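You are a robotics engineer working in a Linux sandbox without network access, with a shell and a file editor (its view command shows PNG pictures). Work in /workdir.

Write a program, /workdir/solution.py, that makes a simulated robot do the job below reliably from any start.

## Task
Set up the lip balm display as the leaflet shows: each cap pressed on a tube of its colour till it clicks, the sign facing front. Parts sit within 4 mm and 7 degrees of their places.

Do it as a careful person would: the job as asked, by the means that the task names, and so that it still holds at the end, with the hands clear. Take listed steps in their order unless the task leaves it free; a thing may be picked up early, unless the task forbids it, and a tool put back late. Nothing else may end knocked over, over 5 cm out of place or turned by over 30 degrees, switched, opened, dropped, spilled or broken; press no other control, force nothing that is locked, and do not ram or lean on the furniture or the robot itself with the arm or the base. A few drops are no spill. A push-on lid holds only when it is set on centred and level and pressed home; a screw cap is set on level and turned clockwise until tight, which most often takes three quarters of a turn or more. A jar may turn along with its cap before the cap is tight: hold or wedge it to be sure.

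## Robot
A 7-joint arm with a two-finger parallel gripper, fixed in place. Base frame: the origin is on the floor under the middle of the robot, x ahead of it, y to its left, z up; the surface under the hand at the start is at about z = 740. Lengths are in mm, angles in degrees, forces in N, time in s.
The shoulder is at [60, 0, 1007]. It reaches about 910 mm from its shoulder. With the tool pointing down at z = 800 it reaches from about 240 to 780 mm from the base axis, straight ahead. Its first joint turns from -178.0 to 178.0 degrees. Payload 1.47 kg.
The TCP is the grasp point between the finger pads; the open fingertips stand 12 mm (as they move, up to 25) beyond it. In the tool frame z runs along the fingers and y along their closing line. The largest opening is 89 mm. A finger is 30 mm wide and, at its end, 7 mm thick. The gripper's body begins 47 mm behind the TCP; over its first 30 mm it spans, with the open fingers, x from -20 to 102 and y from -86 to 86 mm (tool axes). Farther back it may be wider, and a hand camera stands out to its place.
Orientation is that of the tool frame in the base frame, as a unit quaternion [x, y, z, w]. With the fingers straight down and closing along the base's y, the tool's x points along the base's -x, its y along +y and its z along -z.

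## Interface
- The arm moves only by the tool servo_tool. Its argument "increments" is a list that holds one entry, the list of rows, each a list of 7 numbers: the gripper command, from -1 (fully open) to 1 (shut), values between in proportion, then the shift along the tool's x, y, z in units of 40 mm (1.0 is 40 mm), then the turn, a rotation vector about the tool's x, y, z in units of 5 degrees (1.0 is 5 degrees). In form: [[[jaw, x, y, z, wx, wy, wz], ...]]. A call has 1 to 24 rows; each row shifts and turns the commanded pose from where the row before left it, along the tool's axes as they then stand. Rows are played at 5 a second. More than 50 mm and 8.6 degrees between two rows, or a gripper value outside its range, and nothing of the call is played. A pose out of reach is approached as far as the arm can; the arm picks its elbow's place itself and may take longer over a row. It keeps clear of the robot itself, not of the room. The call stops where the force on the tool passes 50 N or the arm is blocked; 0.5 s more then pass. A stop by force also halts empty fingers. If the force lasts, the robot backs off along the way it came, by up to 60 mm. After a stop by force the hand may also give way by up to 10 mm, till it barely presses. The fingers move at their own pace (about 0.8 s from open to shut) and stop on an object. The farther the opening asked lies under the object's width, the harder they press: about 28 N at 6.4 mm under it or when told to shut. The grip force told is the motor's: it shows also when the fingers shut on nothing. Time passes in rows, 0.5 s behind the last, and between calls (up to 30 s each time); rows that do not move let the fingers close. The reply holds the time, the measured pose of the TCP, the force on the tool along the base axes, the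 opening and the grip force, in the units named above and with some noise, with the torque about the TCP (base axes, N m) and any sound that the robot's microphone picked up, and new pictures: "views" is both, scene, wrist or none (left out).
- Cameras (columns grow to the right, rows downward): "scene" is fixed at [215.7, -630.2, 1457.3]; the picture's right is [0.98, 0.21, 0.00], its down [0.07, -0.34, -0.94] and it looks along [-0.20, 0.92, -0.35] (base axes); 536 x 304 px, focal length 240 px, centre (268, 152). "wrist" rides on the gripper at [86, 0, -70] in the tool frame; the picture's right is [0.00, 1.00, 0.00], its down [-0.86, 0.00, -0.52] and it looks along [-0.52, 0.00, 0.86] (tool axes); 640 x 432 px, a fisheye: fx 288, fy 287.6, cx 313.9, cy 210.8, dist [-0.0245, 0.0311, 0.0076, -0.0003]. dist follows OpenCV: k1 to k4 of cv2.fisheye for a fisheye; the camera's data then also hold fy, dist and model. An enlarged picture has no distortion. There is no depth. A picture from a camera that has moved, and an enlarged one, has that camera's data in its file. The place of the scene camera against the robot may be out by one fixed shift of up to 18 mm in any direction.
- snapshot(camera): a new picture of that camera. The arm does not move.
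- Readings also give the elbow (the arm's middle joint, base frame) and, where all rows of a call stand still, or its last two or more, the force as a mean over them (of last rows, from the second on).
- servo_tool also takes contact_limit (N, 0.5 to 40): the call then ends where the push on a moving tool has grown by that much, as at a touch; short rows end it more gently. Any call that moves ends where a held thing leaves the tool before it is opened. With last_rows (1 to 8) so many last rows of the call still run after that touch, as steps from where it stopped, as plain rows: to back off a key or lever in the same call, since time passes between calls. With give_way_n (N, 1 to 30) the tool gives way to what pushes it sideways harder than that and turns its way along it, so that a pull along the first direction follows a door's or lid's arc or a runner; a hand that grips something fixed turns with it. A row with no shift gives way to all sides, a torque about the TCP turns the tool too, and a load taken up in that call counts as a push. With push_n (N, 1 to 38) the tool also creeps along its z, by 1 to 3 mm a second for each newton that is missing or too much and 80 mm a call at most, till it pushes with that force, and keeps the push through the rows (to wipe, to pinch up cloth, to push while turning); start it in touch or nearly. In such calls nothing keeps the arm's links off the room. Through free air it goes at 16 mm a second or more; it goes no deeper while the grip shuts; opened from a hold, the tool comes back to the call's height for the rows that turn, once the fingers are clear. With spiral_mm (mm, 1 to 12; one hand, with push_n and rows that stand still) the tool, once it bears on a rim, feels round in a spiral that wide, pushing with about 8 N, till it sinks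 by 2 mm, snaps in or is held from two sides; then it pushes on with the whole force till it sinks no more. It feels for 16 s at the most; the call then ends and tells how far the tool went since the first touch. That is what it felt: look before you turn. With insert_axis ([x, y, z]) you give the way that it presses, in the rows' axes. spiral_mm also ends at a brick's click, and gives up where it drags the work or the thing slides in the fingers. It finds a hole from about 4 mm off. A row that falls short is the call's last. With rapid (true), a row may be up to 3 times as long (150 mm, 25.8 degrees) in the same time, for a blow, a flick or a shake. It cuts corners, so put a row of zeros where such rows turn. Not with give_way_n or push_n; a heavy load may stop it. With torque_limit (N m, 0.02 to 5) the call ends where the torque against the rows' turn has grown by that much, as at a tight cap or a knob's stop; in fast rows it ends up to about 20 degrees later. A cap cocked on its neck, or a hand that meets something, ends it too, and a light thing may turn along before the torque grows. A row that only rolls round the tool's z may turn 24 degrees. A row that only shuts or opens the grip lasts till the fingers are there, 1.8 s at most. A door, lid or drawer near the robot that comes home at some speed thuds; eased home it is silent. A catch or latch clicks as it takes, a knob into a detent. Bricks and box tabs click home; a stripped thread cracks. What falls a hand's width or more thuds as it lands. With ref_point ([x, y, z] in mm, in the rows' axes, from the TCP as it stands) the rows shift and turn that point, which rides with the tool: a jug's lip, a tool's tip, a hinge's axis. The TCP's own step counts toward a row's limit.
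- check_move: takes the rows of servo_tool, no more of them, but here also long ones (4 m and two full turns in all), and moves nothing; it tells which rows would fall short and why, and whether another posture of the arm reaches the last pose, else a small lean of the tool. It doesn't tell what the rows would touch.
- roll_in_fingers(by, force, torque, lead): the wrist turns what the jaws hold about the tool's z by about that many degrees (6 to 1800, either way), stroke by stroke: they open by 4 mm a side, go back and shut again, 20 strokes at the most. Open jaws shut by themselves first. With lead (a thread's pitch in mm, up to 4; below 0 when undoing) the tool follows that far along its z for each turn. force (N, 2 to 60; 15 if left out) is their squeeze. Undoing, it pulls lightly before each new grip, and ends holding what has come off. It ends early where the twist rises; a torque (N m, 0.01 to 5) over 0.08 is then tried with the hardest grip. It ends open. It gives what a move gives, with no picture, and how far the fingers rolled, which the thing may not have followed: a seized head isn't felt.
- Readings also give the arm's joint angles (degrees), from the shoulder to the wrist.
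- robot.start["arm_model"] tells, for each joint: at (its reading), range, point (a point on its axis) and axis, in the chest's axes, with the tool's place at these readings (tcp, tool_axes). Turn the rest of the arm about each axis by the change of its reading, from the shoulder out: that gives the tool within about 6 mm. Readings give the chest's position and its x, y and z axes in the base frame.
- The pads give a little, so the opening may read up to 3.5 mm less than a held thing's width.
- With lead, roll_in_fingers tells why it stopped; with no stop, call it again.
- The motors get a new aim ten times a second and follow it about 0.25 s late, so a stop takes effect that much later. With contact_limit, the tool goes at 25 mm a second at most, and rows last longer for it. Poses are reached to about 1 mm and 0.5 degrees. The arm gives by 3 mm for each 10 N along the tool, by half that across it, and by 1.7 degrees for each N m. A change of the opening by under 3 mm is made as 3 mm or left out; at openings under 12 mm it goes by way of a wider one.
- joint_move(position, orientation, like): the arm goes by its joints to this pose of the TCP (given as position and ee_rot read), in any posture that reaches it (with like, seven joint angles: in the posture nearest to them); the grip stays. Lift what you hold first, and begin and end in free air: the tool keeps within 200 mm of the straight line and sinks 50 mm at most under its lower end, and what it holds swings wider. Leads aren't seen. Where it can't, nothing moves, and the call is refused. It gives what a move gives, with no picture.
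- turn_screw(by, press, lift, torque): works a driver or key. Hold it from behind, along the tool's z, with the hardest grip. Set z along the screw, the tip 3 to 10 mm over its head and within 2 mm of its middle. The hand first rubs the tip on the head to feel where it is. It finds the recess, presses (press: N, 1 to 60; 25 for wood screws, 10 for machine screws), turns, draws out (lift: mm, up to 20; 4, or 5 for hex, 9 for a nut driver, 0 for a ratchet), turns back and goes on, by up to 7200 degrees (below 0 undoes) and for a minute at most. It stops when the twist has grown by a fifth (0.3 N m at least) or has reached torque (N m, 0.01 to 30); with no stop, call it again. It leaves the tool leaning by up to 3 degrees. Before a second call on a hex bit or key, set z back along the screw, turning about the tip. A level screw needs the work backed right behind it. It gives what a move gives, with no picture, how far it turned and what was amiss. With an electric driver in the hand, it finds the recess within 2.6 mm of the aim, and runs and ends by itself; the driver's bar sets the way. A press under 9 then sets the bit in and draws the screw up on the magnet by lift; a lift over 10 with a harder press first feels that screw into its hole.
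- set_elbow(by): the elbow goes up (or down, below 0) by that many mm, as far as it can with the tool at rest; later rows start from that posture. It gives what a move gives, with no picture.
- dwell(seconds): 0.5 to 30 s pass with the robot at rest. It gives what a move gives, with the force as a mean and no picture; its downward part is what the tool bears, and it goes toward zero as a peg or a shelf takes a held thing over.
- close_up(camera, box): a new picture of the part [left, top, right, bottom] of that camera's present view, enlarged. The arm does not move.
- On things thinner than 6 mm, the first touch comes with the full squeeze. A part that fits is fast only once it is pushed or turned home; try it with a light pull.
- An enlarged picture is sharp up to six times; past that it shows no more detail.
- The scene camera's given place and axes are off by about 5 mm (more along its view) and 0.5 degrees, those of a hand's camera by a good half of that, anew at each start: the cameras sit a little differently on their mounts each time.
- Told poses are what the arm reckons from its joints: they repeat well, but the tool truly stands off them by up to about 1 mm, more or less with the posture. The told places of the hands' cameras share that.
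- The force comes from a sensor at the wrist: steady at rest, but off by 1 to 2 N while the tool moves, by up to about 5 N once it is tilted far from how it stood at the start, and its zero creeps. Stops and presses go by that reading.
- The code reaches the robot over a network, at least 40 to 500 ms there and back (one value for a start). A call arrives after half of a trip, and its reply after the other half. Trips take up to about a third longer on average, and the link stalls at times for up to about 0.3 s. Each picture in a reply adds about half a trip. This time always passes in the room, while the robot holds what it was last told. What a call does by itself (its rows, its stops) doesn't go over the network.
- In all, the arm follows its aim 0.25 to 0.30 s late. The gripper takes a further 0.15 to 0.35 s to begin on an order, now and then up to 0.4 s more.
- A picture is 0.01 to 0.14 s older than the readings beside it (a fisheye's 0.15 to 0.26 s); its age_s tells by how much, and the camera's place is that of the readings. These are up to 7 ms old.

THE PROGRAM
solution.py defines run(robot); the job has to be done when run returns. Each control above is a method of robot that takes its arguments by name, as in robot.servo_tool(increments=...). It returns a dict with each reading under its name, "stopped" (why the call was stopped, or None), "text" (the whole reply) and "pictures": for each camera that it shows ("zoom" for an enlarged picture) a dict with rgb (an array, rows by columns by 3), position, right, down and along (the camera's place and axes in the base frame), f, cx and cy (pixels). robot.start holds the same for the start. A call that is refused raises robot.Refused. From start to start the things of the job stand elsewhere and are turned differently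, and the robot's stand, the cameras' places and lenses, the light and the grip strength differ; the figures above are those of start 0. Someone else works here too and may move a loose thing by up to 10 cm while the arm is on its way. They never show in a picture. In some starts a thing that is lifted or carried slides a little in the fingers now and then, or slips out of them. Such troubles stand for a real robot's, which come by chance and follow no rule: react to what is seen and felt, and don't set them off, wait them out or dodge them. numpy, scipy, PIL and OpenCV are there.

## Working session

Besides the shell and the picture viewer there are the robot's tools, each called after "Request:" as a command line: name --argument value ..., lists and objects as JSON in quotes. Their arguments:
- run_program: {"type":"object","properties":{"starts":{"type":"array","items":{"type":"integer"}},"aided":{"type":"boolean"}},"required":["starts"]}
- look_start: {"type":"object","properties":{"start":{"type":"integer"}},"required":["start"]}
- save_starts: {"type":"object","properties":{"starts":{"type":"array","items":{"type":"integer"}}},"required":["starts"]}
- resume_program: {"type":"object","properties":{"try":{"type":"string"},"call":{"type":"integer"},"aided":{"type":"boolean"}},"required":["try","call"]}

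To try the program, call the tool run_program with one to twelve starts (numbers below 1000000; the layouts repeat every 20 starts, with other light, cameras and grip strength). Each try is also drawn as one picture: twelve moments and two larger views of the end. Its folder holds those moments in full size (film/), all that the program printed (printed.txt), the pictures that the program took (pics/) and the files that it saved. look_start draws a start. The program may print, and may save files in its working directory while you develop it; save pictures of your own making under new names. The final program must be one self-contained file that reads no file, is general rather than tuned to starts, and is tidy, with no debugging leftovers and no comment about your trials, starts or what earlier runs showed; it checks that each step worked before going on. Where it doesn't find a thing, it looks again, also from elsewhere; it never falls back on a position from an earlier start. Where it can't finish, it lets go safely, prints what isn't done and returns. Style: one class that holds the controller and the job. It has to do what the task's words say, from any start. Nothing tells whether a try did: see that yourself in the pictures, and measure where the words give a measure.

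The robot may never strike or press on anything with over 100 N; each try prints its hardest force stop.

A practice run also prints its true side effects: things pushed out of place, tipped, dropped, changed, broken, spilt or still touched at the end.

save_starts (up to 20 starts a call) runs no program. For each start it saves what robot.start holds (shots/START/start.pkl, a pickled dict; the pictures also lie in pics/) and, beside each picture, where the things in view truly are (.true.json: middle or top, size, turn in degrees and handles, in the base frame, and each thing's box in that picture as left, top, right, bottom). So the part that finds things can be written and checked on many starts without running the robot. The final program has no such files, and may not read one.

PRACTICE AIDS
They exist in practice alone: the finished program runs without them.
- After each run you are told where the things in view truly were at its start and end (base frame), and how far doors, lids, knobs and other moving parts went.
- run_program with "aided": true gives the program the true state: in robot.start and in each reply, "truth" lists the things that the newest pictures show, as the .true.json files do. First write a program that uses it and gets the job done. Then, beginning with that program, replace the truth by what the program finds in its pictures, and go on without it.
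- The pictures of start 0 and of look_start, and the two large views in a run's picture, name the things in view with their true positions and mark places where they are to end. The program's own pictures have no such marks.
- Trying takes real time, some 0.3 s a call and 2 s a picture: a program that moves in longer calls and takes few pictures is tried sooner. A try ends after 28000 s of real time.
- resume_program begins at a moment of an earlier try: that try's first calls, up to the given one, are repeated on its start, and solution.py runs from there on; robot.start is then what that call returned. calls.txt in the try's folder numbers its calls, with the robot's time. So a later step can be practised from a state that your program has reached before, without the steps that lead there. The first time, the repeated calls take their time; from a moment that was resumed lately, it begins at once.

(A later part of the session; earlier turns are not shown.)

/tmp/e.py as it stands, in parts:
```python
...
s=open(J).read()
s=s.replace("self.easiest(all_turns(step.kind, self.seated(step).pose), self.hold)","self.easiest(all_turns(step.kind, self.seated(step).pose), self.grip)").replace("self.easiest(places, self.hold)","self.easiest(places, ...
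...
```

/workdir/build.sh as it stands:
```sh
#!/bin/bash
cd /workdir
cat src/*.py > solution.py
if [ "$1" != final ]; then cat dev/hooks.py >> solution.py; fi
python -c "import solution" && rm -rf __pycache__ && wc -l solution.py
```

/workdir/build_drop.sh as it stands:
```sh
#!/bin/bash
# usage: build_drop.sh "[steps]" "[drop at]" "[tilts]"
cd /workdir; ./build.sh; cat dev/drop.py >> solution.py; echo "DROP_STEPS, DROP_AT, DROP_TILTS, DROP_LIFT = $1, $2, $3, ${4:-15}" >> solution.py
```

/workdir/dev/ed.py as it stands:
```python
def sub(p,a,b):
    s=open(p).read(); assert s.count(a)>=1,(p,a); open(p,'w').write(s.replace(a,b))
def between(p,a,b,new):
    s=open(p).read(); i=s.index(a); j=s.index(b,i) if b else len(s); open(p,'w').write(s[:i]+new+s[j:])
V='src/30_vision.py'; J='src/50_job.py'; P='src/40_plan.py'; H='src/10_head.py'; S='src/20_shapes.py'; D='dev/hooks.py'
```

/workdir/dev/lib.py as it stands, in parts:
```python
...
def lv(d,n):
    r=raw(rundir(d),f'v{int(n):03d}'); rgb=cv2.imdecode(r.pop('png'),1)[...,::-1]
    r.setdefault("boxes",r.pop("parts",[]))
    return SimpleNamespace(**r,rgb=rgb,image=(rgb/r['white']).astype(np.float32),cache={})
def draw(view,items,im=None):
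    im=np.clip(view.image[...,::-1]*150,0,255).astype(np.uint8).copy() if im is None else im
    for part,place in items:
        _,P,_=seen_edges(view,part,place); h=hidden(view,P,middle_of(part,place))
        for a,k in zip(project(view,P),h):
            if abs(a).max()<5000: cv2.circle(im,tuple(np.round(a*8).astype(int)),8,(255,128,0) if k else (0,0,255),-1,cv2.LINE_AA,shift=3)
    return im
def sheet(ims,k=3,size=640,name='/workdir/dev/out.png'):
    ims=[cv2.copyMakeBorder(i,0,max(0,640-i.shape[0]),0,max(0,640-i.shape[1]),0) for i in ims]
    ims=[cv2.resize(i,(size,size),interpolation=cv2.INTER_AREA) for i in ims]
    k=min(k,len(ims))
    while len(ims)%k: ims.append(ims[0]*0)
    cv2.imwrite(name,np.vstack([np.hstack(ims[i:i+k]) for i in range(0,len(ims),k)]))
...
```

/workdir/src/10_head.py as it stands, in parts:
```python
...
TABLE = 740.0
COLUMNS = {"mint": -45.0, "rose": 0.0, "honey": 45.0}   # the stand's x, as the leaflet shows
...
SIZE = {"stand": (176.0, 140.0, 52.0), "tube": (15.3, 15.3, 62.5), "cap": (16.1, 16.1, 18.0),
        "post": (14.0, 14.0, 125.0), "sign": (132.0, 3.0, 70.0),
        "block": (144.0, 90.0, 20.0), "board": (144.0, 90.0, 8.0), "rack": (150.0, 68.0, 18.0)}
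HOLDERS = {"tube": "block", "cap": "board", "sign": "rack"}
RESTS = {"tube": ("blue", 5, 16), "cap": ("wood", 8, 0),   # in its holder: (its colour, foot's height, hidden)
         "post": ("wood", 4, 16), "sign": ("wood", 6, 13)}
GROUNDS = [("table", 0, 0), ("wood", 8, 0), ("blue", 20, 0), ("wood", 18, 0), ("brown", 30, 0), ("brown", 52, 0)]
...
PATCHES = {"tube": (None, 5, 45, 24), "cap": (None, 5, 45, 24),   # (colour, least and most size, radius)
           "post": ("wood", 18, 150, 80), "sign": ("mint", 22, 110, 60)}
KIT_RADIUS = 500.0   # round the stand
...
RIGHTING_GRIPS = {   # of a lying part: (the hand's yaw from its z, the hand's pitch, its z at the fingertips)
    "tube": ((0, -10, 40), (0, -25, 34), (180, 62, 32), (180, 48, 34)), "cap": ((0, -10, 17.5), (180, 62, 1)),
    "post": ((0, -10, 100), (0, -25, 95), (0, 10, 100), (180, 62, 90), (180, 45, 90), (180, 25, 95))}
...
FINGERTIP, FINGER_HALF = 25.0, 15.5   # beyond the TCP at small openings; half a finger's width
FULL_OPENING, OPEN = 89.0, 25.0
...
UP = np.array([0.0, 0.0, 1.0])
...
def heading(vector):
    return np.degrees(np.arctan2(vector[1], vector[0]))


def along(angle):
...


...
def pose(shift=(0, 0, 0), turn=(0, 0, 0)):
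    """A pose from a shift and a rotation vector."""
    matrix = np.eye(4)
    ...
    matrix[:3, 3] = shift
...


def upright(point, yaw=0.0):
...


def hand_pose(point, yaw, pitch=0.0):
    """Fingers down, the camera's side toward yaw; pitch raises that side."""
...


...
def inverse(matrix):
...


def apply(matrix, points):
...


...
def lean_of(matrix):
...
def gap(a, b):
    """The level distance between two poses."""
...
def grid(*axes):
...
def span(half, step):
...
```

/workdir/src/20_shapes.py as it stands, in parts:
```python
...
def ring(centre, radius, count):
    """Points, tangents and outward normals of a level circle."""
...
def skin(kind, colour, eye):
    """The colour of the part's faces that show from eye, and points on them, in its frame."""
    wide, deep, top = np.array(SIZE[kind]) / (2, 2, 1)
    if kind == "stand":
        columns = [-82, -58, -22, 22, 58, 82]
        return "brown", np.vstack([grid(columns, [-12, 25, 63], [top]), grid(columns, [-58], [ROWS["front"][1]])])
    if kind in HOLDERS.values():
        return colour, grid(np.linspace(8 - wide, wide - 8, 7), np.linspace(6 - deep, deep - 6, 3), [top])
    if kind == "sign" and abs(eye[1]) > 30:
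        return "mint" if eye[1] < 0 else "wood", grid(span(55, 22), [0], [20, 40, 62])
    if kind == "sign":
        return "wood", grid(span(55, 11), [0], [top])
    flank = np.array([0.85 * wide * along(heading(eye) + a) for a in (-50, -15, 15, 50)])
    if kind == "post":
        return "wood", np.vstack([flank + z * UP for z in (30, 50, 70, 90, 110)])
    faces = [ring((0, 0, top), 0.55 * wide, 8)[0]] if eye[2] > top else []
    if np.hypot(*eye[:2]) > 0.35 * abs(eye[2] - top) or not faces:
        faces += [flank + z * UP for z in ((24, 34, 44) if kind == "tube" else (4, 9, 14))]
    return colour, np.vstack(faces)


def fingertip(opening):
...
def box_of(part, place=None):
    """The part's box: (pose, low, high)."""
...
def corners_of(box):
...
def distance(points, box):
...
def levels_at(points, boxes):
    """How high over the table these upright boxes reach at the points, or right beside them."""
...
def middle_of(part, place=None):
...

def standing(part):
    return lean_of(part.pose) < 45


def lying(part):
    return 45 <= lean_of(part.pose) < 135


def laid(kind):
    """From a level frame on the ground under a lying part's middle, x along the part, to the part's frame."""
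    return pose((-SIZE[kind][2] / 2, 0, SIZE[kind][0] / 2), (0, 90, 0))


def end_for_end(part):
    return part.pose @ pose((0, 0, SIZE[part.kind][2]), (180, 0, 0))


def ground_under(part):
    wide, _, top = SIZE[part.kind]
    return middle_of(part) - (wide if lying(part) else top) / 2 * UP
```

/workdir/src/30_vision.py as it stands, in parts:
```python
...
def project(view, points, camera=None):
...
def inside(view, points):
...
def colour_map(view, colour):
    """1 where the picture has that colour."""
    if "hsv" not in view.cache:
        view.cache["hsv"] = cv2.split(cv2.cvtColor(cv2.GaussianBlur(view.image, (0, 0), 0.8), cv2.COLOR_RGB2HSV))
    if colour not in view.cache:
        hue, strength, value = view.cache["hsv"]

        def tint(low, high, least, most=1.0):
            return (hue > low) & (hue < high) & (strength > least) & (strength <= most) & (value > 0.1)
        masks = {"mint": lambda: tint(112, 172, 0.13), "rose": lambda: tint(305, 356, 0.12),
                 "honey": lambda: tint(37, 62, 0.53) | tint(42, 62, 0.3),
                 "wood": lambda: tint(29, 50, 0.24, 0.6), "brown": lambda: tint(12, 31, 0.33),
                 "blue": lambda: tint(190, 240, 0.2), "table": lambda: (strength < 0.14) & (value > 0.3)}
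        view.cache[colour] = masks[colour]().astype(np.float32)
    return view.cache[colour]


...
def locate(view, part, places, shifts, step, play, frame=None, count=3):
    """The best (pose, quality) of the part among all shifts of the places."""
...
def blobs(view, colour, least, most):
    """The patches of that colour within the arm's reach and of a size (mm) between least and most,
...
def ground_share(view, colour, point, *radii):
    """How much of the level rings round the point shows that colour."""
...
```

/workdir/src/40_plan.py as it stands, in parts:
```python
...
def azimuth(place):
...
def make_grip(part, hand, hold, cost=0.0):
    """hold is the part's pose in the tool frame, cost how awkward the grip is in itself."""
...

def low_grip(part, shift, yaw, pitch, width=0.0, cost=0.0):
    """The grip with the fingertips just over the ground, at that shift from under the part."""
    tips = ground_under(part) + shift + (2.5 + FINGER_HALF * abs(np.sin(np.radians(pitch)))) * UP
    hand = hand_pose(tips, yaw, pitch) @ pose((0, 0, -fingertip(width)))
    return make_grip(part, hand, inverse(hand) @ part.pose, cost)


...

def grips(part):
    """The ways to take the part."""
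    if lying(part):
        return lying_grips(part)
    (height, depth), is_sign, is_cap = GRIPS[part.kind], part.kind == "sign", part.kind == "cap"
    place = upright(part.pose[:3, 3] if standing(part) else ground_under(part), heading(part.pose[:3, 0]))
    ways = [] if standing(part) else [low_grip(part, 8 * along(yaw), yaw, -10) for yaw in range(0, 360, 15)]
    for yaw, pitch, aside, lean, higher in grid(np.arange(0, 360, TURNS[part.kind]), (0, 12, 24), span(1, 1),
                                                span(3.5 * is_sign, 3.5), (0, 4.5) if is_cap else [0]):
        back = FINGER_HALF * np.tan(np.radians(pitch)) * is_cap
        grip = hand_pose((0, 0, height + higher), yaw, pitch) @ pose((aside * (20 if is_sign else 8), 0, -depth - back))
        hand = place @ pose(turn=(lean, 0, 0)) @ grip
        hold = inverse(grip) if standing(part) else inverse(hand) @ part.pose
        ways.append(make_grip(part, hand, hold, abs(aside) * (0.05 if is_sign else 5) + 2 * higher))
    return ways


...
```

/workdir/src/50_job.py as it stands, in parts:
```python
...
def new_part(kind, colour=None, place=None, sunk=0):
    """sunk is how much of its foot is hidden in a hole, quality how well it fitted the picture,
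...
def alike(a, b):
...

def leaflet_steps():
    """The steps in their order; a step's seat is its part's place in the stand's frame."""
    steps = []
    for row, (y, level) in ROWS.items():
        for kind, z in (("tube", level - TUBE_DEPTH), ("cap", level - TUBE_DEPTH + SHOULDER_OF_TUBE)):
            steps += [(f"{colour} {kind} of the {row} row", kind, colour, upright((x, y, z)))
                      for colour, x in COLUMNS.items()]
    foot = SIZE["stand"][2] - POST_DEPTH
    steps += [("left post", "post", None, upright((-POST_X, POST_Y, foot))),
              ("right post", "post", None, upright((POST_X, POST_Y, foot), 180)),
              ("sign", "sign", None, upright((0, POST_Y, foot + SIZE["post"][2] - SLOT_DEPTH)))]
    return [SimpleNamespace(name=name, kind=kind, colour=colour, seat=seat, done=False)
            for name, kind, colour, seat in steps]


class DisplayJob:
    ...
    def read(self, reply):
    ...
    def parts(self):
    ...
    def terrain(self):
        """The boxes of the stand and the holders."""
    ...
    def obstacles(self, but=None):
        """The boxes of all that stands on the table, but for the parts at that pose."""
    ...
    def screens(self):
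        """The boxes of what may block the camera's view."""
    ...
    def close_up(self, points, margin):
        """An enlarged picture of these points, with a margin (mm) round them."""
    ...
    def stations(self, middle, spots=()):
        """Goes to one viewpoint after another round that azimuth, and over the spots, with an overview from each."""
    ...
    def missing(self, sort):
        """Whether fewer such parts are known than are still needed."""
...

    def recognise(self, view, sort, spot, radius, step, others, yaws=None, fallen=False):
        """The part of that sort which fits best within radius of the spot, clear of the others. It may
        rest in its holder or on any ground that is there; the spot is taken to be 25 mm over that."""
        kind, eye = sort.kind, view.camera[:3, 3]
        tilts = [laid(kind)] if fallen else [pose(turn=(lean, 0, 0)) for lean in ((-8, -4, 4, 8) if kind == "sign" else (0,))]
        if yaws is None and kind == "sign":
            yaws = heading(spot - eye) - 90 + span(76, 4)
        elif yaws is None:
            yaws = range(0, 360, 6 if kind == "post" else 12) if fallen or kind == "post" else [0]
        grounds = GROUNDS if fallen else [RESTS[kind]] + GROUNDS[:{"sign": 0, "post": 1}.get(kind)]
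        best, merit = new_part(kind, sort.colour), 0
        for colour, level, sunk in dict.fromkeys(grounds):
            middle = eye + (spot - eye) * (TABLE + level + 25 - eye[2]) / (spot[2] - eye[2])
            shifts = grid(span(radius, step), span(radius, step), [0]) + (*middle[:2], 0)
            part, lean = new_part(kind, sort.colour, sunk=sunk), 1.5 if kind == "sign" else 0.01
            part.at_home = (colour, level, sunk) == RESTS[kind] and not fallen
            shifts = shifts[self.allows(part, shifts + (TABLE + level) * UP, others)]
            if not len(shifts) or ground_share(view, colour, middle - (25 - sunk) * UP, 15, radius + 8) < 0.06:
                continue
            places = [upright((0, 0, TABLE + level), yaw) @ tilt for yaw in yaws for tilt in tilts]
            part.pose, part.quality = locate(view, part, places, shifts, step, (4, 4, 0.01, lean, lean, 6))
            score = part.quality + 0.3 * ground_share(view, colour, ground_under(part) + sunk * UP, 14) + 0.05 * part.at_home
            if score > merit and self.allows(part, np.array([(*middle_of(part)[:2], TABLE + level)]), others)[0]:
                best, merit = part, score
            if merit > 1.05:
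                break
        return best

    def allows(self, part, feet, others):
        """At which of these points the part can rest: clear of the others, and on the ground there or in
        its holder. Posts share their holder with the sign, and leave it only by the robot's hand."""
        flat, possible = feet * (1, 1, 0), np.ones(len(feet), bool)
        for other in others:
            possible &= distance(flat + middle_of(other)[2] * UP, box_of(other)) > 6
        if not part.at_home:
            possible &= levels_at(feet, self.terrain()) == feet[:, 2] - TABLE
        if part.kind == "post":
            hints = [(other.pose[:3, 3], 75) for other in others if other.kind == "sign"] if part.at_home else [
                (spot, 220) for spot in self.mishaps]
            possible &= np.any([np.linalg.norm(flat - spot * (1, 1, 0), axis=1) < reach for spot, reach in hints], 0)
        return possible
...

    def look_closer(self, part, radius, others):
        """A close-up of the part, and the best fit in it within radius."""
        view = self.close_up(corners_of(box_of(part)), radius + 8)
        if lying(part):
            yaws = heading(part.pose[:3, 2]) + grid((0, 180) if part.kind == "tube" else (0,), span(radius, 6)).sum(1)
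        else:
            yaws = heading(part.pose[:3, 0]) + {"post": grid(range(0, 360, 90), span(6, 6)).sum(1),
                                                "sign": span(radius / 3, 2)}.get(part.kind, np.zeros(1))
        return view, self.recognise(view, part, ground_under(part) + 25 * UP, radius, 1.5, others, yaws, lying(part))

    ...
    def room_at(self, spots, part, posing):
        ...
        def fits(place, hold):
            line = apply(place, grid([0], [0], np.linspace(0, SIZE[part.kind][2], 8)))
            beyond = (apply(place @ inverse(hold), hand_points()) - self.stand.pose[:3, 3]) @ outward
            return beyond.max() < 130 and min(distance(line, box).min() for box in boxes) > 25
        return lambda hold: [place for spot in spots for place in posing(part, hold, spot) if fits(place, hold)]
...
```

Request:
run_program --starts '[60,61,62,63,64]' --aided true

```text
start 60: the program ran to its end; ended at 1079 s after 679 calls; force stops 0; side effects: none; picture: runs/026_start60/film.png
truly, at the start (base frame, mm): display stand middle [365.0, 326.0, 766.0], turned -143.0 degrees; mint lip balm middle [205.0, 370.0, 776.0], turned -90.0 degrees; rose lip balm middle [140.0, 349.0, 776.0], turned -65.0 degrees; honey lip balm middle [190.0, 436.0, 776.0], turned -40.0 degrees; mint lip balm middle [180.0, 326.0, 776.0], turned -15.0 degrees; rose lip balm middle [230.0, 413.0, 776.0], turned 10.0 degrees; honey lip balm middle [165.0, 392.0, 776.0], turned 35.0 degrees; sign post middle [543.0, 265.0, 806.0], turned -42.0 degrees; sign post middle [588.0, 225.0, 806.0], turned -132.0 degrees; display sign middle [590.0, 272.0, 781.0], turned -42.0 degrees; balm cap middle [385.0, 122.0, 757.0], turned 131.0 degrees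; balm cap middle [490.0, 154.0, 757.0], turned 131.0 degrees; balm cap middle [452.0, 121.0, 757.0], turned 131.0 degrees; balm cap middle [420.0, 170.0, 757.0], turned -45.0 degrees; balm cap middle [400.0, 91.0, 757.0], turned 29.0 degrees; pouring block middle [185.0, 381.0, 750.0], turned -30.0 degrees
truly, at the end (base frame, mm): display stand middle [365.0, 326.0, 766.0], turned -143.0 degrees; mint lip balm middle [205.0, 370.0, 776.0], turned -90.0 degrees; rose lip balm middle [140.0, 349.0, 776.0], turned -65.0 degrees; honey lip balm middle [190.0, 436.0, 776.0], turned -40.0 degrees; mint lip balm middle [180.0, 326.0, 776.0], turned -15.0 degrees; rose lip balm middle [230.0, 413.0, 776.0], turned 10.0 degrees; honey lip balm middle [165.0, 392.0, 776.0], turned 35.0 degrees; sign post middle [489.0, 331.0, 758.0], turned 138.0 degrees; sign post middle [449.0, 327.0, 824.0], turned -143.0 degrees; display sign middle [590.0, 272.0, 781.0], turned -42.0 degrees; balm cap middle [385.0, 122.0, 757.0], turned 131.0 degrees; balm cap middle [490.0, 154.0, 757.0], turned 131.0 degrees; balm cap middle [452.0, 121.0, 757.0], turned 131.0 degrees; balm cap middle [460.0, 188.0, 757.0], turned 131.0 degrees; balm cap middle [420.0, 170.0, 757.0], turned -45.0 degrees; balm cap middle [400.0, 91.0, 757.0], turned 29.0 degrees
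left post: dropped on purpose
right post: no post is in sight
right post: no post is in sight
right post: no post is in sight
right post: no post is in sight
right post: no post is in sight
right post: no post is in sight
FAILED right post

start 61: the program ran to its end; ended at 401 s after 522 calls; force stops 0; side effects: none; picture: runs/026_start61/film.png
truly, at the start (base frame, mm): display stand middle [489.0, -182.0, 766.0], turned 66.0 degrees; mint lip balm middle [523.0, 14.0, 776.0], turned -173.0 degrees; rose lip balm middle [495.0, 76.0, 776.0], turned -148.0 degrees; honey lip balm middle [587.0, 37.0, 776.0], turned -123.0 degrees; mint lip balm middle [477.0, 33.0, 776.0], turned -98.0 degrees; rose lip balm middle [570.0, -6.0, 776.0], turned -73.0 degrees; honey lip balm middle [541.0, 56.0, 776.0], turned -48.0 degrees; sign post middle [514.0, -381.0, 806.0], turned -76.0 degrees; sign post middle [528.0, -440.0, 806.0], turned -166.0 degrees; display sign middle [556.0, -402.0, 781.0], turned -76.0 degrees; balm cap middle [323.0, -354.0, 757.0], turned 81.0 degrees; balm cap middle [430.0, -410.0, 757.0], turned 62.0 degrees; balm cap middle [366.0, -407.0, 757.0], turned 81.0 degrees; balm cap middle [422.0, -370.0, 757.0], turned 81.0 degrees; balm cap middle [373.0, -362.0, 757.0], turned 81.0 degrees; balm cap middle [316.0, -400.0, 757.0], turned 81.0 degrees
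truly, at the end (base frame, mm): display stand middle [489.0, -182.0, 766.0], turned 66.0 degrees; mint lip balm middle [523.0, 14.0, 776.0], turned -173.0 degrees; rose lip balm middle [495.0, 76.0, 776.0], turned -148.0 degrees; honey lip balm middle [587.0, 37.0, 776.0], turned -123.0 degrees; mint lip balm middle [477.0, 33.0, 776.0], turned -98.0 degrees; rose lip balm middle [570.0, -6.0, 776.0], turned -73.0 degrees; honey lip balm middle [541.0, 56.0, 776.0], turned -48.0 degrees; sign post middle [514.0, -381.0, 806.0], turned -76.0 degrees; sign post middle [528.0, -440.0, 806.0], turned -166.0 degrees; display sign middle [556.0, -402.0, 781.0], turned -76.0 degrees; balm cap middle [323.0, -354.0, 757.0], turned 81.0 degrees; balm cap middle [430.0, -410.0, 757.0], turned 62.0 degrees; balm cap middle [366.0, -407.0, 757.0], turned 81.0 degrees; balm cap middle [422.0, -370.0, 757.0], turned 81.0 degrees; balm cap middle [373.0, -362.0, 757.0], turned 81.0 degrees; balm cap middle [316.0, -400.0, 757.0], turned 81.0 degrees
left post: no post is in sight
left post: no post is in sight
left post: no post is in sight
left post: no post is in sight
left post: no post is in sight
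left post: no post is in sight
FAILED left post

start 62: the program ran to its end; ended at 423 s after 302 calls; force stops 0; side effects: none; picture: runs/026_start62/film.png
truly, at the start (base frame, mm): display stand middle [520.0, 234.0, 766.0], turned -46.0 degrees; mint lip balm middle [348.0, 297.0, 776.0], turned -131.0 degrees; rose lip balm middle [286.0, 324.0, 776.0], turned -106.0 degrees; honey lip balm middle [381.0, 357.0, 776.0], turned -81.0 degrees; mint lip balm middle [301.0, 281.0, 776.0], turned -56.0 degrees; rose lip balm middle [396.0, 313.0, 776.0], turned -31.0 degrees; honey lip balm middle [333.0, 341.0, 776.0], turned -6.0 degrees; sign post middle [701.0, 168.0, 806.0], turned -60.0 degrees; sign post middle [731.0, 116.0, 806.0], turned -150.0 degrees; display sign middle [748.0, 160.0, 781.0], turned -60.0 degrees; balm cap middle [511.0, 76.0, 748.0], turned 102.0 degrees; balm cap middle [614.0, 10.0, 757.0], turned 118.0 degrees; balm cap middle [637.0, 74.0, 757.0], turned 118.0 degrees; balm cap middle [593.0, 50.0, 757.0], turned 118.0 degrees; balm cap middle [570.0, -14.0, 757.0], turned 118.0 degrees; pouring block middle [341.0, 319.0, 750.0], turned -71.0 degrees
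truly, at the end (base frame, mm): display stand middle [520.0, 234.0, 766.0], turned -46.0 degrees; mint lip balm middle [348.0, 297.0, 776.0], turned -131.0 degrees; rose lip balm middle [286.0, 324.0, 776.0], turned -106.0 degrees; honey lip balm middle [381.0, 357.0, 776.0], turned -81.0 degrees; mint lip balm middle [301.0, 281.0, 776.0], turned -56.0 degrees; rose lip balm middle [396.0, 313.0, 776.0], turned -31.0 degrees; honey lip balm middle [333.0, 341.0, 776.0], turned -6.0 degrees; sign post middle [508.0, 317.0, 824.0], turned -46.0 degrees; sign post middle [603.0, 220.0, 824.0], turned 134.0 degrees; display sign middle [748.0, 160.0, 781.0], turned -60.0 degrees; balm cap middle [658.0, 34.0, 757.0], turned 118.0 degrees; balm cap middle [614.0, 10.0, 757.0], turned 118.0 degrees; balm cap middle [637.0, 74.0, 757.0], turned 118.0 degrees; balm cap middle [593.0, 50.0, 757.0], turned 118.0 degrees; balm cap middle [570.0, -14.0, 757.0], turned 118.0 degrees; sign holder middle [730.0, 150.0, 749.0], turned -60.0 degrees
left post: no post is in sight
left post: dropped on purpose

start 63: the program ran to its end; ended at 1399 s after 702 calls; force stops 0; side effects: none; picture: runs/026_start63/film.png
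truly, at the start (base frame, mm): display stand middle [481.0, 425.0, 766.0], turned -28.0 degrees; mint lip balm middle [279.0, 496.0, 776.0], turned -83.0 degrees; rose lip balm middle [217.0, 468.0, 776.0], turned -58.0 degrees; honey lip balm middle [257.0, 560.0, 776.0], turned -33.0 degrees; mint lip balm middle [260.0, 450.0, 776.0], turned -8.0 degrees; rose lip balm middle [299.0, 541.0, 776.0], turned 17.0 degrees; honey lip balm middle [237.0, 514.0, 776.0], turned 42.0 degrees; sign post middle [664.0, 341.0, 806.0], turned -59.0 degrees; sign post middle [695.0, 290.0, 806.0], turned -149.0 degrees; display sign middle [711.0, 334.0, 781.0], turned -59.0 degrees; balm cap middle [462.0, 203.0, 757.0], turned 133.0 degrees; balm cap middle [566.0, 238.0, 757.0], turned 133.0 degrees; balm cap middle [530.0, 203.0, 757.0], turned 133.0 degrees; balm cap middle [513.0, 271.0, 757.0], turned 45.0 degrees; balm cap middle [498.0, 237.0, 757.0], turned 133.0 degrees; balm cap middle [493.0, 169.0, 757.0], turned 133.0 degrees
truly, at the end (base frame, mm): display stand middle [481.0, 425.0, 766.0], turned -28.0 degrees; mint lip balm middle [279.0, 496.0, 776.0], turned -83.0 degrees; rose lip balm middle [217.0, 468.0, 776.0], turned -58.0 degrees; honey lip balm middle [257.0, 560.0, 776.0], turned -33.0 degrees; mint lip balm middle [260.0, 450.0, 776.0], turned -8.0 degrees; rose lip balm middle [299.0, 541.0, 776.0], turned 17.0 degrees; honey lip balm middle [237.0, 514.0, 776.0], turned 42.0 degrees; sign post middle [599.0, 417.0, 784.0], turned -28.0 degrees; sign post middle [444.0, 501.0, 824.0], turned -28.0 degrees; display sign middle [711.0, 334.0, 781.0], turned -58.0 degrees; balm cap middle [462.0, 203.0, 757.0], turned 133.0 degrees; balm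 cap middle [566.0, 238.0, 757.0], turned 133.0 degrees; balm cap middle [530.0, 203.0, 757.0], turned 133.0 degrees; balm cap middle [513.0, 271.0, 757.0], turned 45.0 degrees; balm cap middle [498.0, 237.0, 757.0], turned 133.0 degrees; balm cap middle [493.0, 169.0, 757.0], turned 133.0 degrees
left post: dropped on purpose
left post: the post is not where it was
right post: no post is in sight
right post: no post is in sight
right post: no post is in sight
right post: no post is in sight
right post: no post is in sight
right post: no post is in sight
FAILED right post

start 64: the program ran to its end; ended at 256 s after 194 calls; force stops 0; side effects: none; picture: runs/026_start64/film.png
truly, at the start (base frame, mm): display stand middle [459.0, 263.0, 766.0], turned 52.0 degrees; mint lip balm middle [354.0, 425.0, 776.0], turned -99.0 degrees; rose lip balm middle [286.0, 415.0, 776.0], turned -74.0 degrees; honey lip balm middle [349.0, 493.0, 776.0], turned -49.0 degrees; mint lip balm middle [322.0, 386.0, 776.0], turned -24.0 degrees; rose lip balm middle [385.0, 464.0, 776.0], turned 1.0 degrees; honey lip balm middle [318.0, 454.0, 776.0], turned 26.0 degrees; sign post middle [669.0, 212.0, 806.0], turned -56.0 degrees; sign post middle [702.0, 163.0, 806.0], turned -146.0 degrees; display sign middle [716.0, 208.0, 781.0], turned -56.0 degrees; balm cap middle [492.0, 58.0, 757.0], turned 148.0 degrees; balm cap middle [584.0, 119.0, 757.0], turned 148.0 degrees; balm cap middle [536.0, 158.0, 757.0], turned 115.0 degrees; balm cap middle [531.0, 34.0, 757.0], turned 148.0 degrees; pouring block middle [336.0, 440.0, 750.0], turned -39.0 degrees; pale rail middle [163.0, 537.0, 747.0], turned -40.0 degrees
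truly, at the end (base frame, mm): display stand middle [459.0, 263.0, 766.0], turned 52.0 degrees; mint lip balm middle [354.0, 425.0, 776.0], turned -99.0 degrees; rose lip balm middle [286.0, 415.0, 776.0], turned -74.0 degrees; honey lip balm middle [349.0, 493.0, 776.0], turned -49.0 degrees; mint lip balm middle [322.0, 386.0, 776.0], turned -24.0 degrees; rose lip balm middle [385.0, 464.0, 776.0], turned 1.0 degrees; honey lip balm middle [318.0, 454.0, 776.0], turned 26.0 degrees; sign post middle [461.0, 348.0, 824.0], turned -128.0 degrees; sign post middle [377.0, 240.0, 824.0], turned 52.0 degrees; display sign middle [716.0, 208.0, 781.0], turned -56.0 degrees; balm cap middle [492.0, 58.0, 757.0], turned 148.0 degrees; balm cap middle [584.0, 119.0, 757.0], turned 148.0 degrees; balm cap middle [557.0, 76.0, 757.0], turned 148.0 degrees; balm cap middle [536.0, 158.0, 757.0], turned 115.0 degrees; balm cap middle [509.0, 123.0, 757.0], turned 138.0 degrees; balm cap middle [531.0, 34.0, 757.0], turned 148.0 degrees
left post: dropped on purpose
```

```bash
cd /workdir && sed -n 10,140p runs/026_start61/log.txt | grep "sign\|post\|>" | sed 's/  */ /g' | cut -c1-130 | head -24; echo; sed -n 10,200p runs/026_start62/log.txt | grep "sign\|post\|>" | sed 's/  */ /g' | cut -c1-130 | head -24
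```

```text
[ 33.0] > take_stock call 20
[ 78.1] loc v62 sign [ 554.3 -403.5 746. ] yaw -76.1 lean 4.4 q 0.62 err [ 0.9 -1.1 -0.1] tilt 4 yaw -76.0
[ 78.1] loc v62 sign [ 560.7 -402.8 746. ] yaw -77.0 lean 1.2 q 0.57 err [ 4. -0.7 -0. ] tilt 4 yaw -76.0
[ 78.1] > do_step left post call 96
[ 78.1] !! no post is in sight
[ 78.1] > get_clear call 96
[ 86.8] > unwind call 98
[ 89.9] > do_step left post call 100
[ 89.9] > find_stand call 100
[ 97.7] > inspect left post call 103
[ 97.7] loc v76 post [ 417.1 -222.3 762. ] yaw 65.9 lean 0.0 q 0.00 
[ 97.7] > take_stock call 104

[ 37.8] > take_stock call 20
[ 45.1] loc v17 sign [749.8 160.3 746. ] yaw -60.7 lean 0.1 q 0.58 err [1.8 0.3 0. ] tilt 4 yaw -60.0
[ 63.6] loc v26 sign [745.3 158.2 746. ] yaw -60.9 lean 4.1 q 0.57 err [-0.5 -0.5 -0.1] tilt 4 yaw -60.0
[ 75.7] loc v38 sign [746.5 159.3 746. ] yaw -60.7 lean 3.7 q 0.79 err [ 0.5 0.4 -0.1] tilt 4 yaw -60.0
[ 75.7] loc v43 sign [746.4 159.4 746. ] yaw -60.7 lean 3.7 q 0.79 err [ 0.4 0.5 -0.1] tilt 4 yaw -60.0
[ 75.7] loc v44 sign [745.7 159.1 746. ] yaw -60.6 lean 4.4 q 0.82 err [ 0.1 0.3 -0.1] tilt 4 yaw -60.0
[ 75.7] loc v45 sign [746.4 159.3 746. ] yaw -60.7 lean 3.7 q 0.80 err [ 0.4 0.4 -0.1] tilt 4 yaw -60.0
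[ 98.5] loc v60 sign [744.3 157.9 746. ] yaw -59.9 lean 5.2 q 0.50 err [-0.8 -1.1 -0.1] tilt 4 yaw -60.0
[ 107.9] loc v72 sign [329.4 659.5 746. ] yaw 50.8 lean 7.8 q 0.56 err [-415.1 496.3 -0.3] tilt 4 yaw -60.0
[ 107.9] loc v73 sign [332. 656.4 746. ] yaw 52.1 lean 4.2 q 0.53 err [-414. 494.8 -0.1] tilt 4 yaw -60.0
[ 121.0] loc v79 sign [748. 160.5 746. ] yaw -59.9 lean 3.1 q 0.77 err [ 1.8 1. -0.1] tilt 4 yaw -60.0
[ 121.0] loc v79 sign [750.5 162.5 746. ] yaw -59.4 lean 1.2 q 0.80 err [ 3. 2. -0.] tilt 4 yaw -60.0
[ 121.0] loc v79 sign [750.6 162.4 746. ] yaw -59.4 lean 1.1 q 0.80 err [ 3. 2. -0.] tilt 4 yaw -60.0
[ 121.0] > do_step left post call 109
[ 121.0] !! no post is in sight
[ 121.0] > get_clear call 109
[ 135.3] > unwind call 111
[ 138.5] > do_step left post call 113
[ 138.5] > find_stand call 113
[ 148.4] > inspect left post call 116
[ 148.4] loc v89 post [508.7 319. 762. ] yaw -45.8 lean 0.0 q 0.00 
[ 148.4] > take_stock call 117
[ 148.4] > unwind call 117
[ 156.9] loc v101 sign [746.6 159.3 746. ] yaw -60.8 lean 3.0 q 0.66 err [ 0.2 0.2 -0. ] tilt 4 yaw -60.0
```

```bash
cd /workdir && cat > /tmp/t2.py <<'E'
exec(open('/workdir/dev/lib.py').read())
ims=[]
for n in range(5,64):
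    v=lv(61,n)
    if v.fisheye is None or n<8: continue
    im=draw(v,[]); m=colour_map(v,'mint')>0; im[m]=(0,255,0)
    bl=blobs(v,'mint',22,110); print(n,[b.round(0) for b in bl if np.linalg.norm(b[:2]-(556,-402))<150],[round(float(np.sqrt(s[4])),1) for s in []])
    c=project(v,np.array([556,-402,781.])).astype(int); c=np.clip(c,80,(560,352)); ims.append(cv2.resize(im[c[1]-80:c[1]+80,c[0]-80:c[0]+80],(640,640)))
sheet(ims,4,320)
E
python /tmp/t2.py; sed -n 10,70p runs/025_start61/log.txt | grep "sign\|post\|>" | sed 's/  */ /g' | cut -c1-130 | head
```

```text
20 [] []
29 [] []
40 [] []
44 [] []
53 [] []
61 [array([ 567., -353.,  770.])] []
[ 33.1] > take_stock call 20
[ 40.0] loc v8 post [ 512.1 -380.2 744. ] yaw -76.4 lean 0.0 q 0.95 err [-1.9 0.8 0.5] tilt 0 yaw -76.0
[ 40.0] loc v8 post [ 526.3 -438. 744. ] yaw -167.7 lean 0.0 q 0.77 err [-1.7 2. 0.5] tilt 0 yaw -166.0
[ 58.6] loc v23 post [ 526. -436.6 744. ] yaw -166.1 lean 0.0 q 0.97 err [-2. 3.4 0.5] tilt 0 yaw -166.0
[ 81.2] loc v37 sign [ 554.5 -401.6 746. ] yaw -76.0 lean 4.2 q 0.86 err [ 1.1 0.8 -0.1] tilt 4 yaw -76.0
[ 81.2] > do_step left post call 59
[ 81.2] > pick post call 59
[ 81.2] > unwind call 59
[ 90.7] loc v38 post [ 512.9 -381.4 744. ] yaw -76.8 lean 0.0 q 0.92 err [-1.1 -0.4 0.5] tilt 0 yaw -76.0
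[ 92.2] loc v39 post [ 513.4 -381.2 744. ] yaw -76.2 lean 0.0 q 0.92 err [-0.6 -0.2 0.5] tilt 0 yaw -76.0
```

View /workdir/dev/out.png

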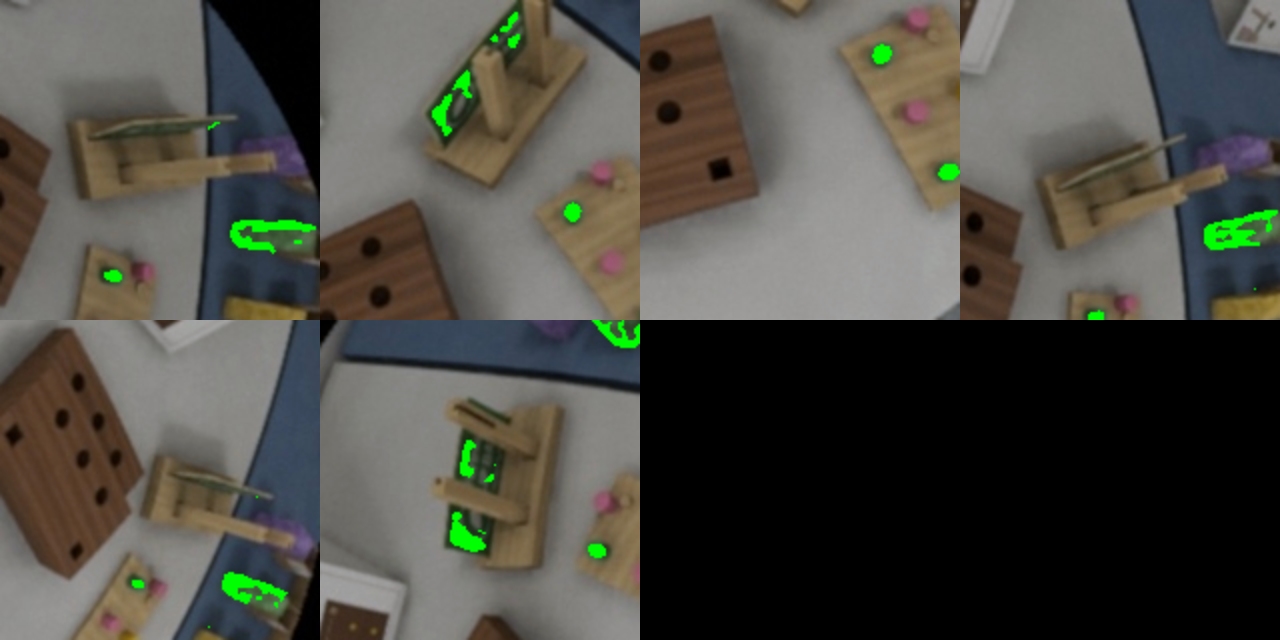

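```bash
cd /workdir && cat > /tmp/e5.py <<'E'
exec(open('dev/ed.py').read())
sub(H,'HOLDERS = {"tube": "block", "cap": "board", "sign": "rack"}','HOLDERS = {"tube": "block", "cap": "board", "post": "rack", "sign": "rack"}\nHOLDER_COLOURS = {"block": "blue", "board": "wood", "rack": "wood"}')
sub(H,'"sign": ("mint", 22, 110, 60)}','"sign": ("green", 22, 110, 60)}\nSLOPES = (-48, -34, -17, 17, 34, 48)   # at which a fallen part is looked for, leaning on something')
sub(S,'return "mint" if eye[1] < 0','return "green" if eye[1] < 0')
sub(V,'''"table": lambda: (strength < 0.14) & (value > 0.3)}''','''"green": lambda: tint(80, 172, 0.12),
                 "table": lambda: (strength < 0.14) & (value > 0.3)}''')
between(S,'def standing(part):',None,'''def standing(part):
    return lean_of(part.pose) < 30


def lying(part):
    return 30 <= lean_of(part.pose) < 150


def laid(kind, slope=0.0):
    """From a level frame on the ground under a lying part's middle, x along the part, to the part's frame."""
    wide, _, top = SIZE[kind]
    height = (wide * np.cos(np.radians(slope)) + top * abs(np.sin(np.radians(slope)))) / 2
    return pose((0, 0, height), (0, 90 - slope, 0)) @ pose((0, 0, -top / 2))


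def end_for_end(part):
    return part.pose @ pose((0, 0, SIZE[part.kind][2]), (180, 0, 0))


def axis_of(part, place=None):
    """Points along the part's axis, from its foot to its top."""
    return apply(part.pose if place is None else place, grid([0], [0], np.linspace(0, SIZE[part.kind][2], 12)))


def ground_under(part):
    """The point under the part's middle, at the level on which it rests."""
    sunk = SIZE[part.kind][0] / 2 * np.sin(np.radians(lean_of(part.pose))) * lying(part)
    return np.array([*middle_of(part)[:2], axis_of(part)[:, 2].min() - sunk])
''')
between(P,'def low_grip(','def grips(part)','''def low_grip(part, point, yaw, pitch, width=0.0, cost=0.0):
    """The grip with the fingertips just over that point."""
    tips = point + (2.5 + FINGER_HALF * abs(np.sin(np.radians(pitch)))) * UP
    hand = hand_pose(tips, yaw, pitch) @ pose((0, 0, -fingertip(width)))
    return make_grip(part, hand, inverse(hand) @ part.pose, cost)


def lying_grips(part):
    """Grips that can stand the part up, and others, by its flanks or its ends, that can only move it."""
    axis, (wide, _, length) = heading(part.pose[:3, 2]), SIZE[part.kind]

    def under(at):
        return apply(part.pose, (0, 0, at)) - wide / 2 * UP
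    ways = [low_grip(part, under(at), axis + turn, pitch) for turn, pitch, at in RIGHTING_GRIPS[part.kind]]
    for yaw in (axis, axis + 180):
        for at in np.linspace(5, length - 5, 2 + int(length / 30)):
            ways += [low_grip(part, under(at) + ahead * along(yaw), yaw, pitch, cost=1)
                     for pitch, ahead in ((0, 0), (0, -11), (0, 11), (20, 10), (40, 12))]
        if length < FULL_OPENING - 8 and abs(lean_of(part.pose) - 90) < 8:
            ways += [low_grip(part, under(length / 2) + aside * along(yaw + 90), yaw + 90, 0, length, 2 + abs(aside) / 6)
                     for aside in (0, -9, 9, -12, 12)]
    return ways


''')
sub(P,'low_grip(part, 8 * along(yaw), yaw, -10)','low_grip(part, place[:3, 3] + 8 * along(yaw), yaw, -10)')
sub(J,'''            line = apply(place, grid([0], [0], np.linspace(0, SIZE[part.kind][2], 8)))
''','')
sub(J,'min(distance(line, box).min() for box in boxes) > 25','min(distance(axis_of(part, place), box).min() for box in boxes) > 25')

between(J,'    def recognise(self','    def look_closer','''    def recognise(self, view, sort, spot, radius, step, others, yaws=None, fallen=False):
        """The part of that sort which fits best within radius of the spot, clear of the others. It may rest
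        in its holder, on any ground that is there or against something; the spot is 25 mm over its ground."""
        kind, eye = sort.kind, view.camera[:3, 3]
        if yaws is None and kind == "sign":
            yaws = heading(spot - eye) - 90 + span(76, 4)
        elif yaws is None:
            yaws = range(0, 360, 8 if kind == "post" else 12) if fallen or kind == "post" else [0]
        best, merit = new_part(kind, sort.colour), 0
        for (colour, level, sunk), tilts, play in ways_to_rest(kind, fallen, bool(self.mishaps)):
            middle = eye + (spot - eye) * (TABLE + level + 25 - eye[2]) / (spot[2] - eye[2])
            shifts = grid(span(radius, step), span(radius, step), [0]) + (*middle[:2], 0)
            part, leaning = new_part(kind, sort.colour, sunk=sunk), fallen and len(tilts) > 1
            part.at_home = (colour, level, sunk) == RESTS[kind] and not fallen
            shifts = shifts[leaning | self.allows(part, shifts, level, others)]
            if not len(shifts) or ground_share(view, colour, middle - (25 - sunk) * UP, 15, radius + 8) < 0.06:
                continue
            places = [upright((0, 0, TABLE + level), yaw) @ tilt for yaw in yaws for tilt in tilts]
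            part.pose, part.quality = locate(view, part, places, shifts, step, play)
            share = ground_share(view, colour, ground_under(part) + sunk * UP, 14)
            score = part.quality + 0.3 * share + 0.05 * (part.at_home - leaning)
            if score > merit and (self.leans(part, others) if leaning else self.allows(part, middle_of(part)[None], level, others)[0]):
                best, merit = part, score
            if merit > 1.05:
                break
        return best

    def allows(self, part, points, level, others):
        """Under which of the points the part can rest at that level: clear of the others, and in its holder
        or on the ground there. A post is astray only where one may have been left."""
        flat, holder = points * (1, 1, 0), self.holders.get(HOLDERS[part.kind])
        possible = np.ones(len(points), bool)
        for other in others:
            possible &= distance(flat + middle_of(other)[2] * UP, box_of(other)) > 6
        if part.at_home:
            return possible & (holder is None or levels_at(points, [box_of(holder)]) > 0)
        if part.kind == "post":
            possible &= np.any([np.linalg.norm(flat - spot * (1, 1, 0), axis=1) < 220 for spot in self.mishaps], 0)
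        return possible & (levels_at(points, self.terrain()) == level)

    def leans(self, part, others):
        """Whether the part, with one end on the table, touches something and passes through nothing."""
        nearest = min(distance(axis_of(part), box).min() for box in self.terrain() + [box_of(other) for other in others])
        return 2 < nearest < 13 and abs(ground_under(part)[2] - TABLE) < 5 and lying(part)

    def finds(self, overview, views, sort, fallen, anywhere):
        """What might be parts of that sort at the overview's patches of its colour or in the rack, on the stand
        and by other parts only if anywhere; views gathers the close-ups taken for it."""
        shade, least, most, radius = PATCHES[sort.kind]
        likeliest = self.mishaps[-1] if fallen and self.mishaps else self.stand.pose[:3, 3]
        spots = sorted(blobs(overview, shade or sort.colour, least, most), key=lambda spot: np.linalg.norm(spot - likeliest))
        if shade and not fallen and "rack" in self.holders:
            spots.insert(0, self.holders["rack"].pose[:3, 3] + 30 * UP)
        tall = [box for box in self.obstacles() if box[2][2] > 25 and sort.colour and not anywhere]
        found = []
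        for spot in spots:
            if gap(pose(spot), self.stand.pose) > KIT_RADIUS or any(distance(spot, box) < 8 for box in tall):
                continue
            for _ in range(3):
                if not self.missing(sort):
                    return
                rim = ring(spot, radius + 15, 8)[0]
                if not any(inside(view, rim).all() for view in views):
                    views.append(self.close_up(spot, 115))
                view = next((view for view in views if inside(view, rim).all()), views[-1])
                view.boxes = self.screens()
                part = self.recognise(view, sort, spot, radius, 2.5, self.parts() + found, fallen=fallen)
                if part.quality > 0.5 and not inside(view, corners_of(box_of(part))).all():
                    part = self.look_closer(part, 20, self.parts() + found)[1]
                if part.quality < 0.5 or not inside(overview, corners_of(box_of(part))).all():
                    break
                found.append(part)
                yield part

    def take_stock(self):
        """Finds the loose parts and their holders, from one viewpoint after another till none is missing. A part
        that is astray or fits poorly counts once it has shown at the same place from two viewpoints."""
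        known, self.holders, self.loose, hunches = self.holders, {}, [], []
        sorts = [new_part(kind, colour) for kind in ("tube", "cap") for colour in COLUMNS] + [new_part("post"), new_part("sign")]
        for count, overview in enumerate(self.stations(azimuth(self.stand.pose), self.mishaps[-1:])):
            views, earlier = [], list(hunches)
            for fallen, sort in [(False, sort) for sort in sorts] + [(True, sort) for sort in sorts if count and sort.kind != "sign"]:
                for part in self.finds(overview, views, sort, fallen, count > 0):
                    twins = [other for other in earlier if alike(other, part) and lying(other) == fallen
                             and np.linalg.norm(middle_of(other) - middle_of(part)) < 3 + SIZE[part.kind][2] / 15]
                    if part.quality > 0.82 and part.at_home or any(part.quality + twin.quality > 1.3 for twin in twins):
                        self.loose.append(max(twins + [part], key=lambda part: part.quality))
                    else:
                        hunches.append(part)
                if not fallen:
                    self.find_holder(overview, HOLDERS[sort.kind], known)
            self.loose = [part for part in self.loose if not part.at_home or self.allows(part, middle_of(part)[None], 0, [])[0]]
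            if not any(self.missing(sort) for sort in sorts):
                break
        self.holders = known | self.holders

    def find_holder(self, view, kind, known):
        """Looks for a holder that hasn't been found yet: under its parts, and where it was known to be."""
        seeds = [part for part in self.loose if part.at_home and HOLDERS[part.kind] == kind][:2] + [known.get(kind)]
        holder = new_part(kind, HOLDER_COLOURS[kind])
        for seed in seeds if kind not in self.holders else []:
            if seed is not None:
                view.boxes = self.screens()
                places = [upright((*seed.pose[:2, 3], TABLE), yaw) for yaw in range(0, 180, 5)]
                holder.pose, quality = locate(view, holder, places, grid(span(68, 4), span(68, 4), [0]), 4,
                                              (10, 10, 0.01, 0.01, 0.01, 5))
                if quality > 0.62:
                    self.holders[kind] = holder
                    return

''')
sub(J,'''def leaflet_steps():''','''def ways_to_rest(kind, fallen, may_lean):
    """(ground, tilts, play) for each way in which a part may be found."""
    flat = (4, 4, 0.01, 0.01, 0.01, 6)
    if kind == "sign":
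        return [(RESTS[kind], [pose(turn=(lean, 0, 0)) for lean in (-8, -4, 4, 8)], (4, 4, 0.01, 1.5, 1.5, 6))]
    if not fallen:
        return [(ground, [pose()], flat) for ground in dict.fromkeys([RESTS[kind]] + GROUNDS[:1 if kind == "post" else None])]
    leaning = [(GROUNDS[0], [laid(kind, slope) for slope in SLOPES], (4, 4, 1.5, 6, 6, 6))]
    return [(ground, [laid(kind)], flat) for ground in GROUNDS] + leaning * (may_lean and kind != "cap")


def leaflet_steps():''')
E
python /tmp/e5.py && ./build_drop.sh "[12,13]" "[12]" "[0]"; grep -h "loc.*\(rack\|board\|block\)" runs/023*/log.txt | sed 's/.* v[0-9]* //' | awk '{print $1,$NF}' | sort | awk '{a[$1]=a[$1]" "$2} END{for(k in a) print k,a[k]}'
```

```text
1557 solution.py
board  0.82 0.86 0.86 0.87 0.88 0.90 0.90 0.92 0.92 0.97
block  0.63 0.76 0.82 0.87 0.87 0.89 0.89 0.89 0.91 1.00
rack  0.70 0.73 0.79 0.82 0.83 0.86 0.87 0.87 0.89 0.89 0.92 0.95
```

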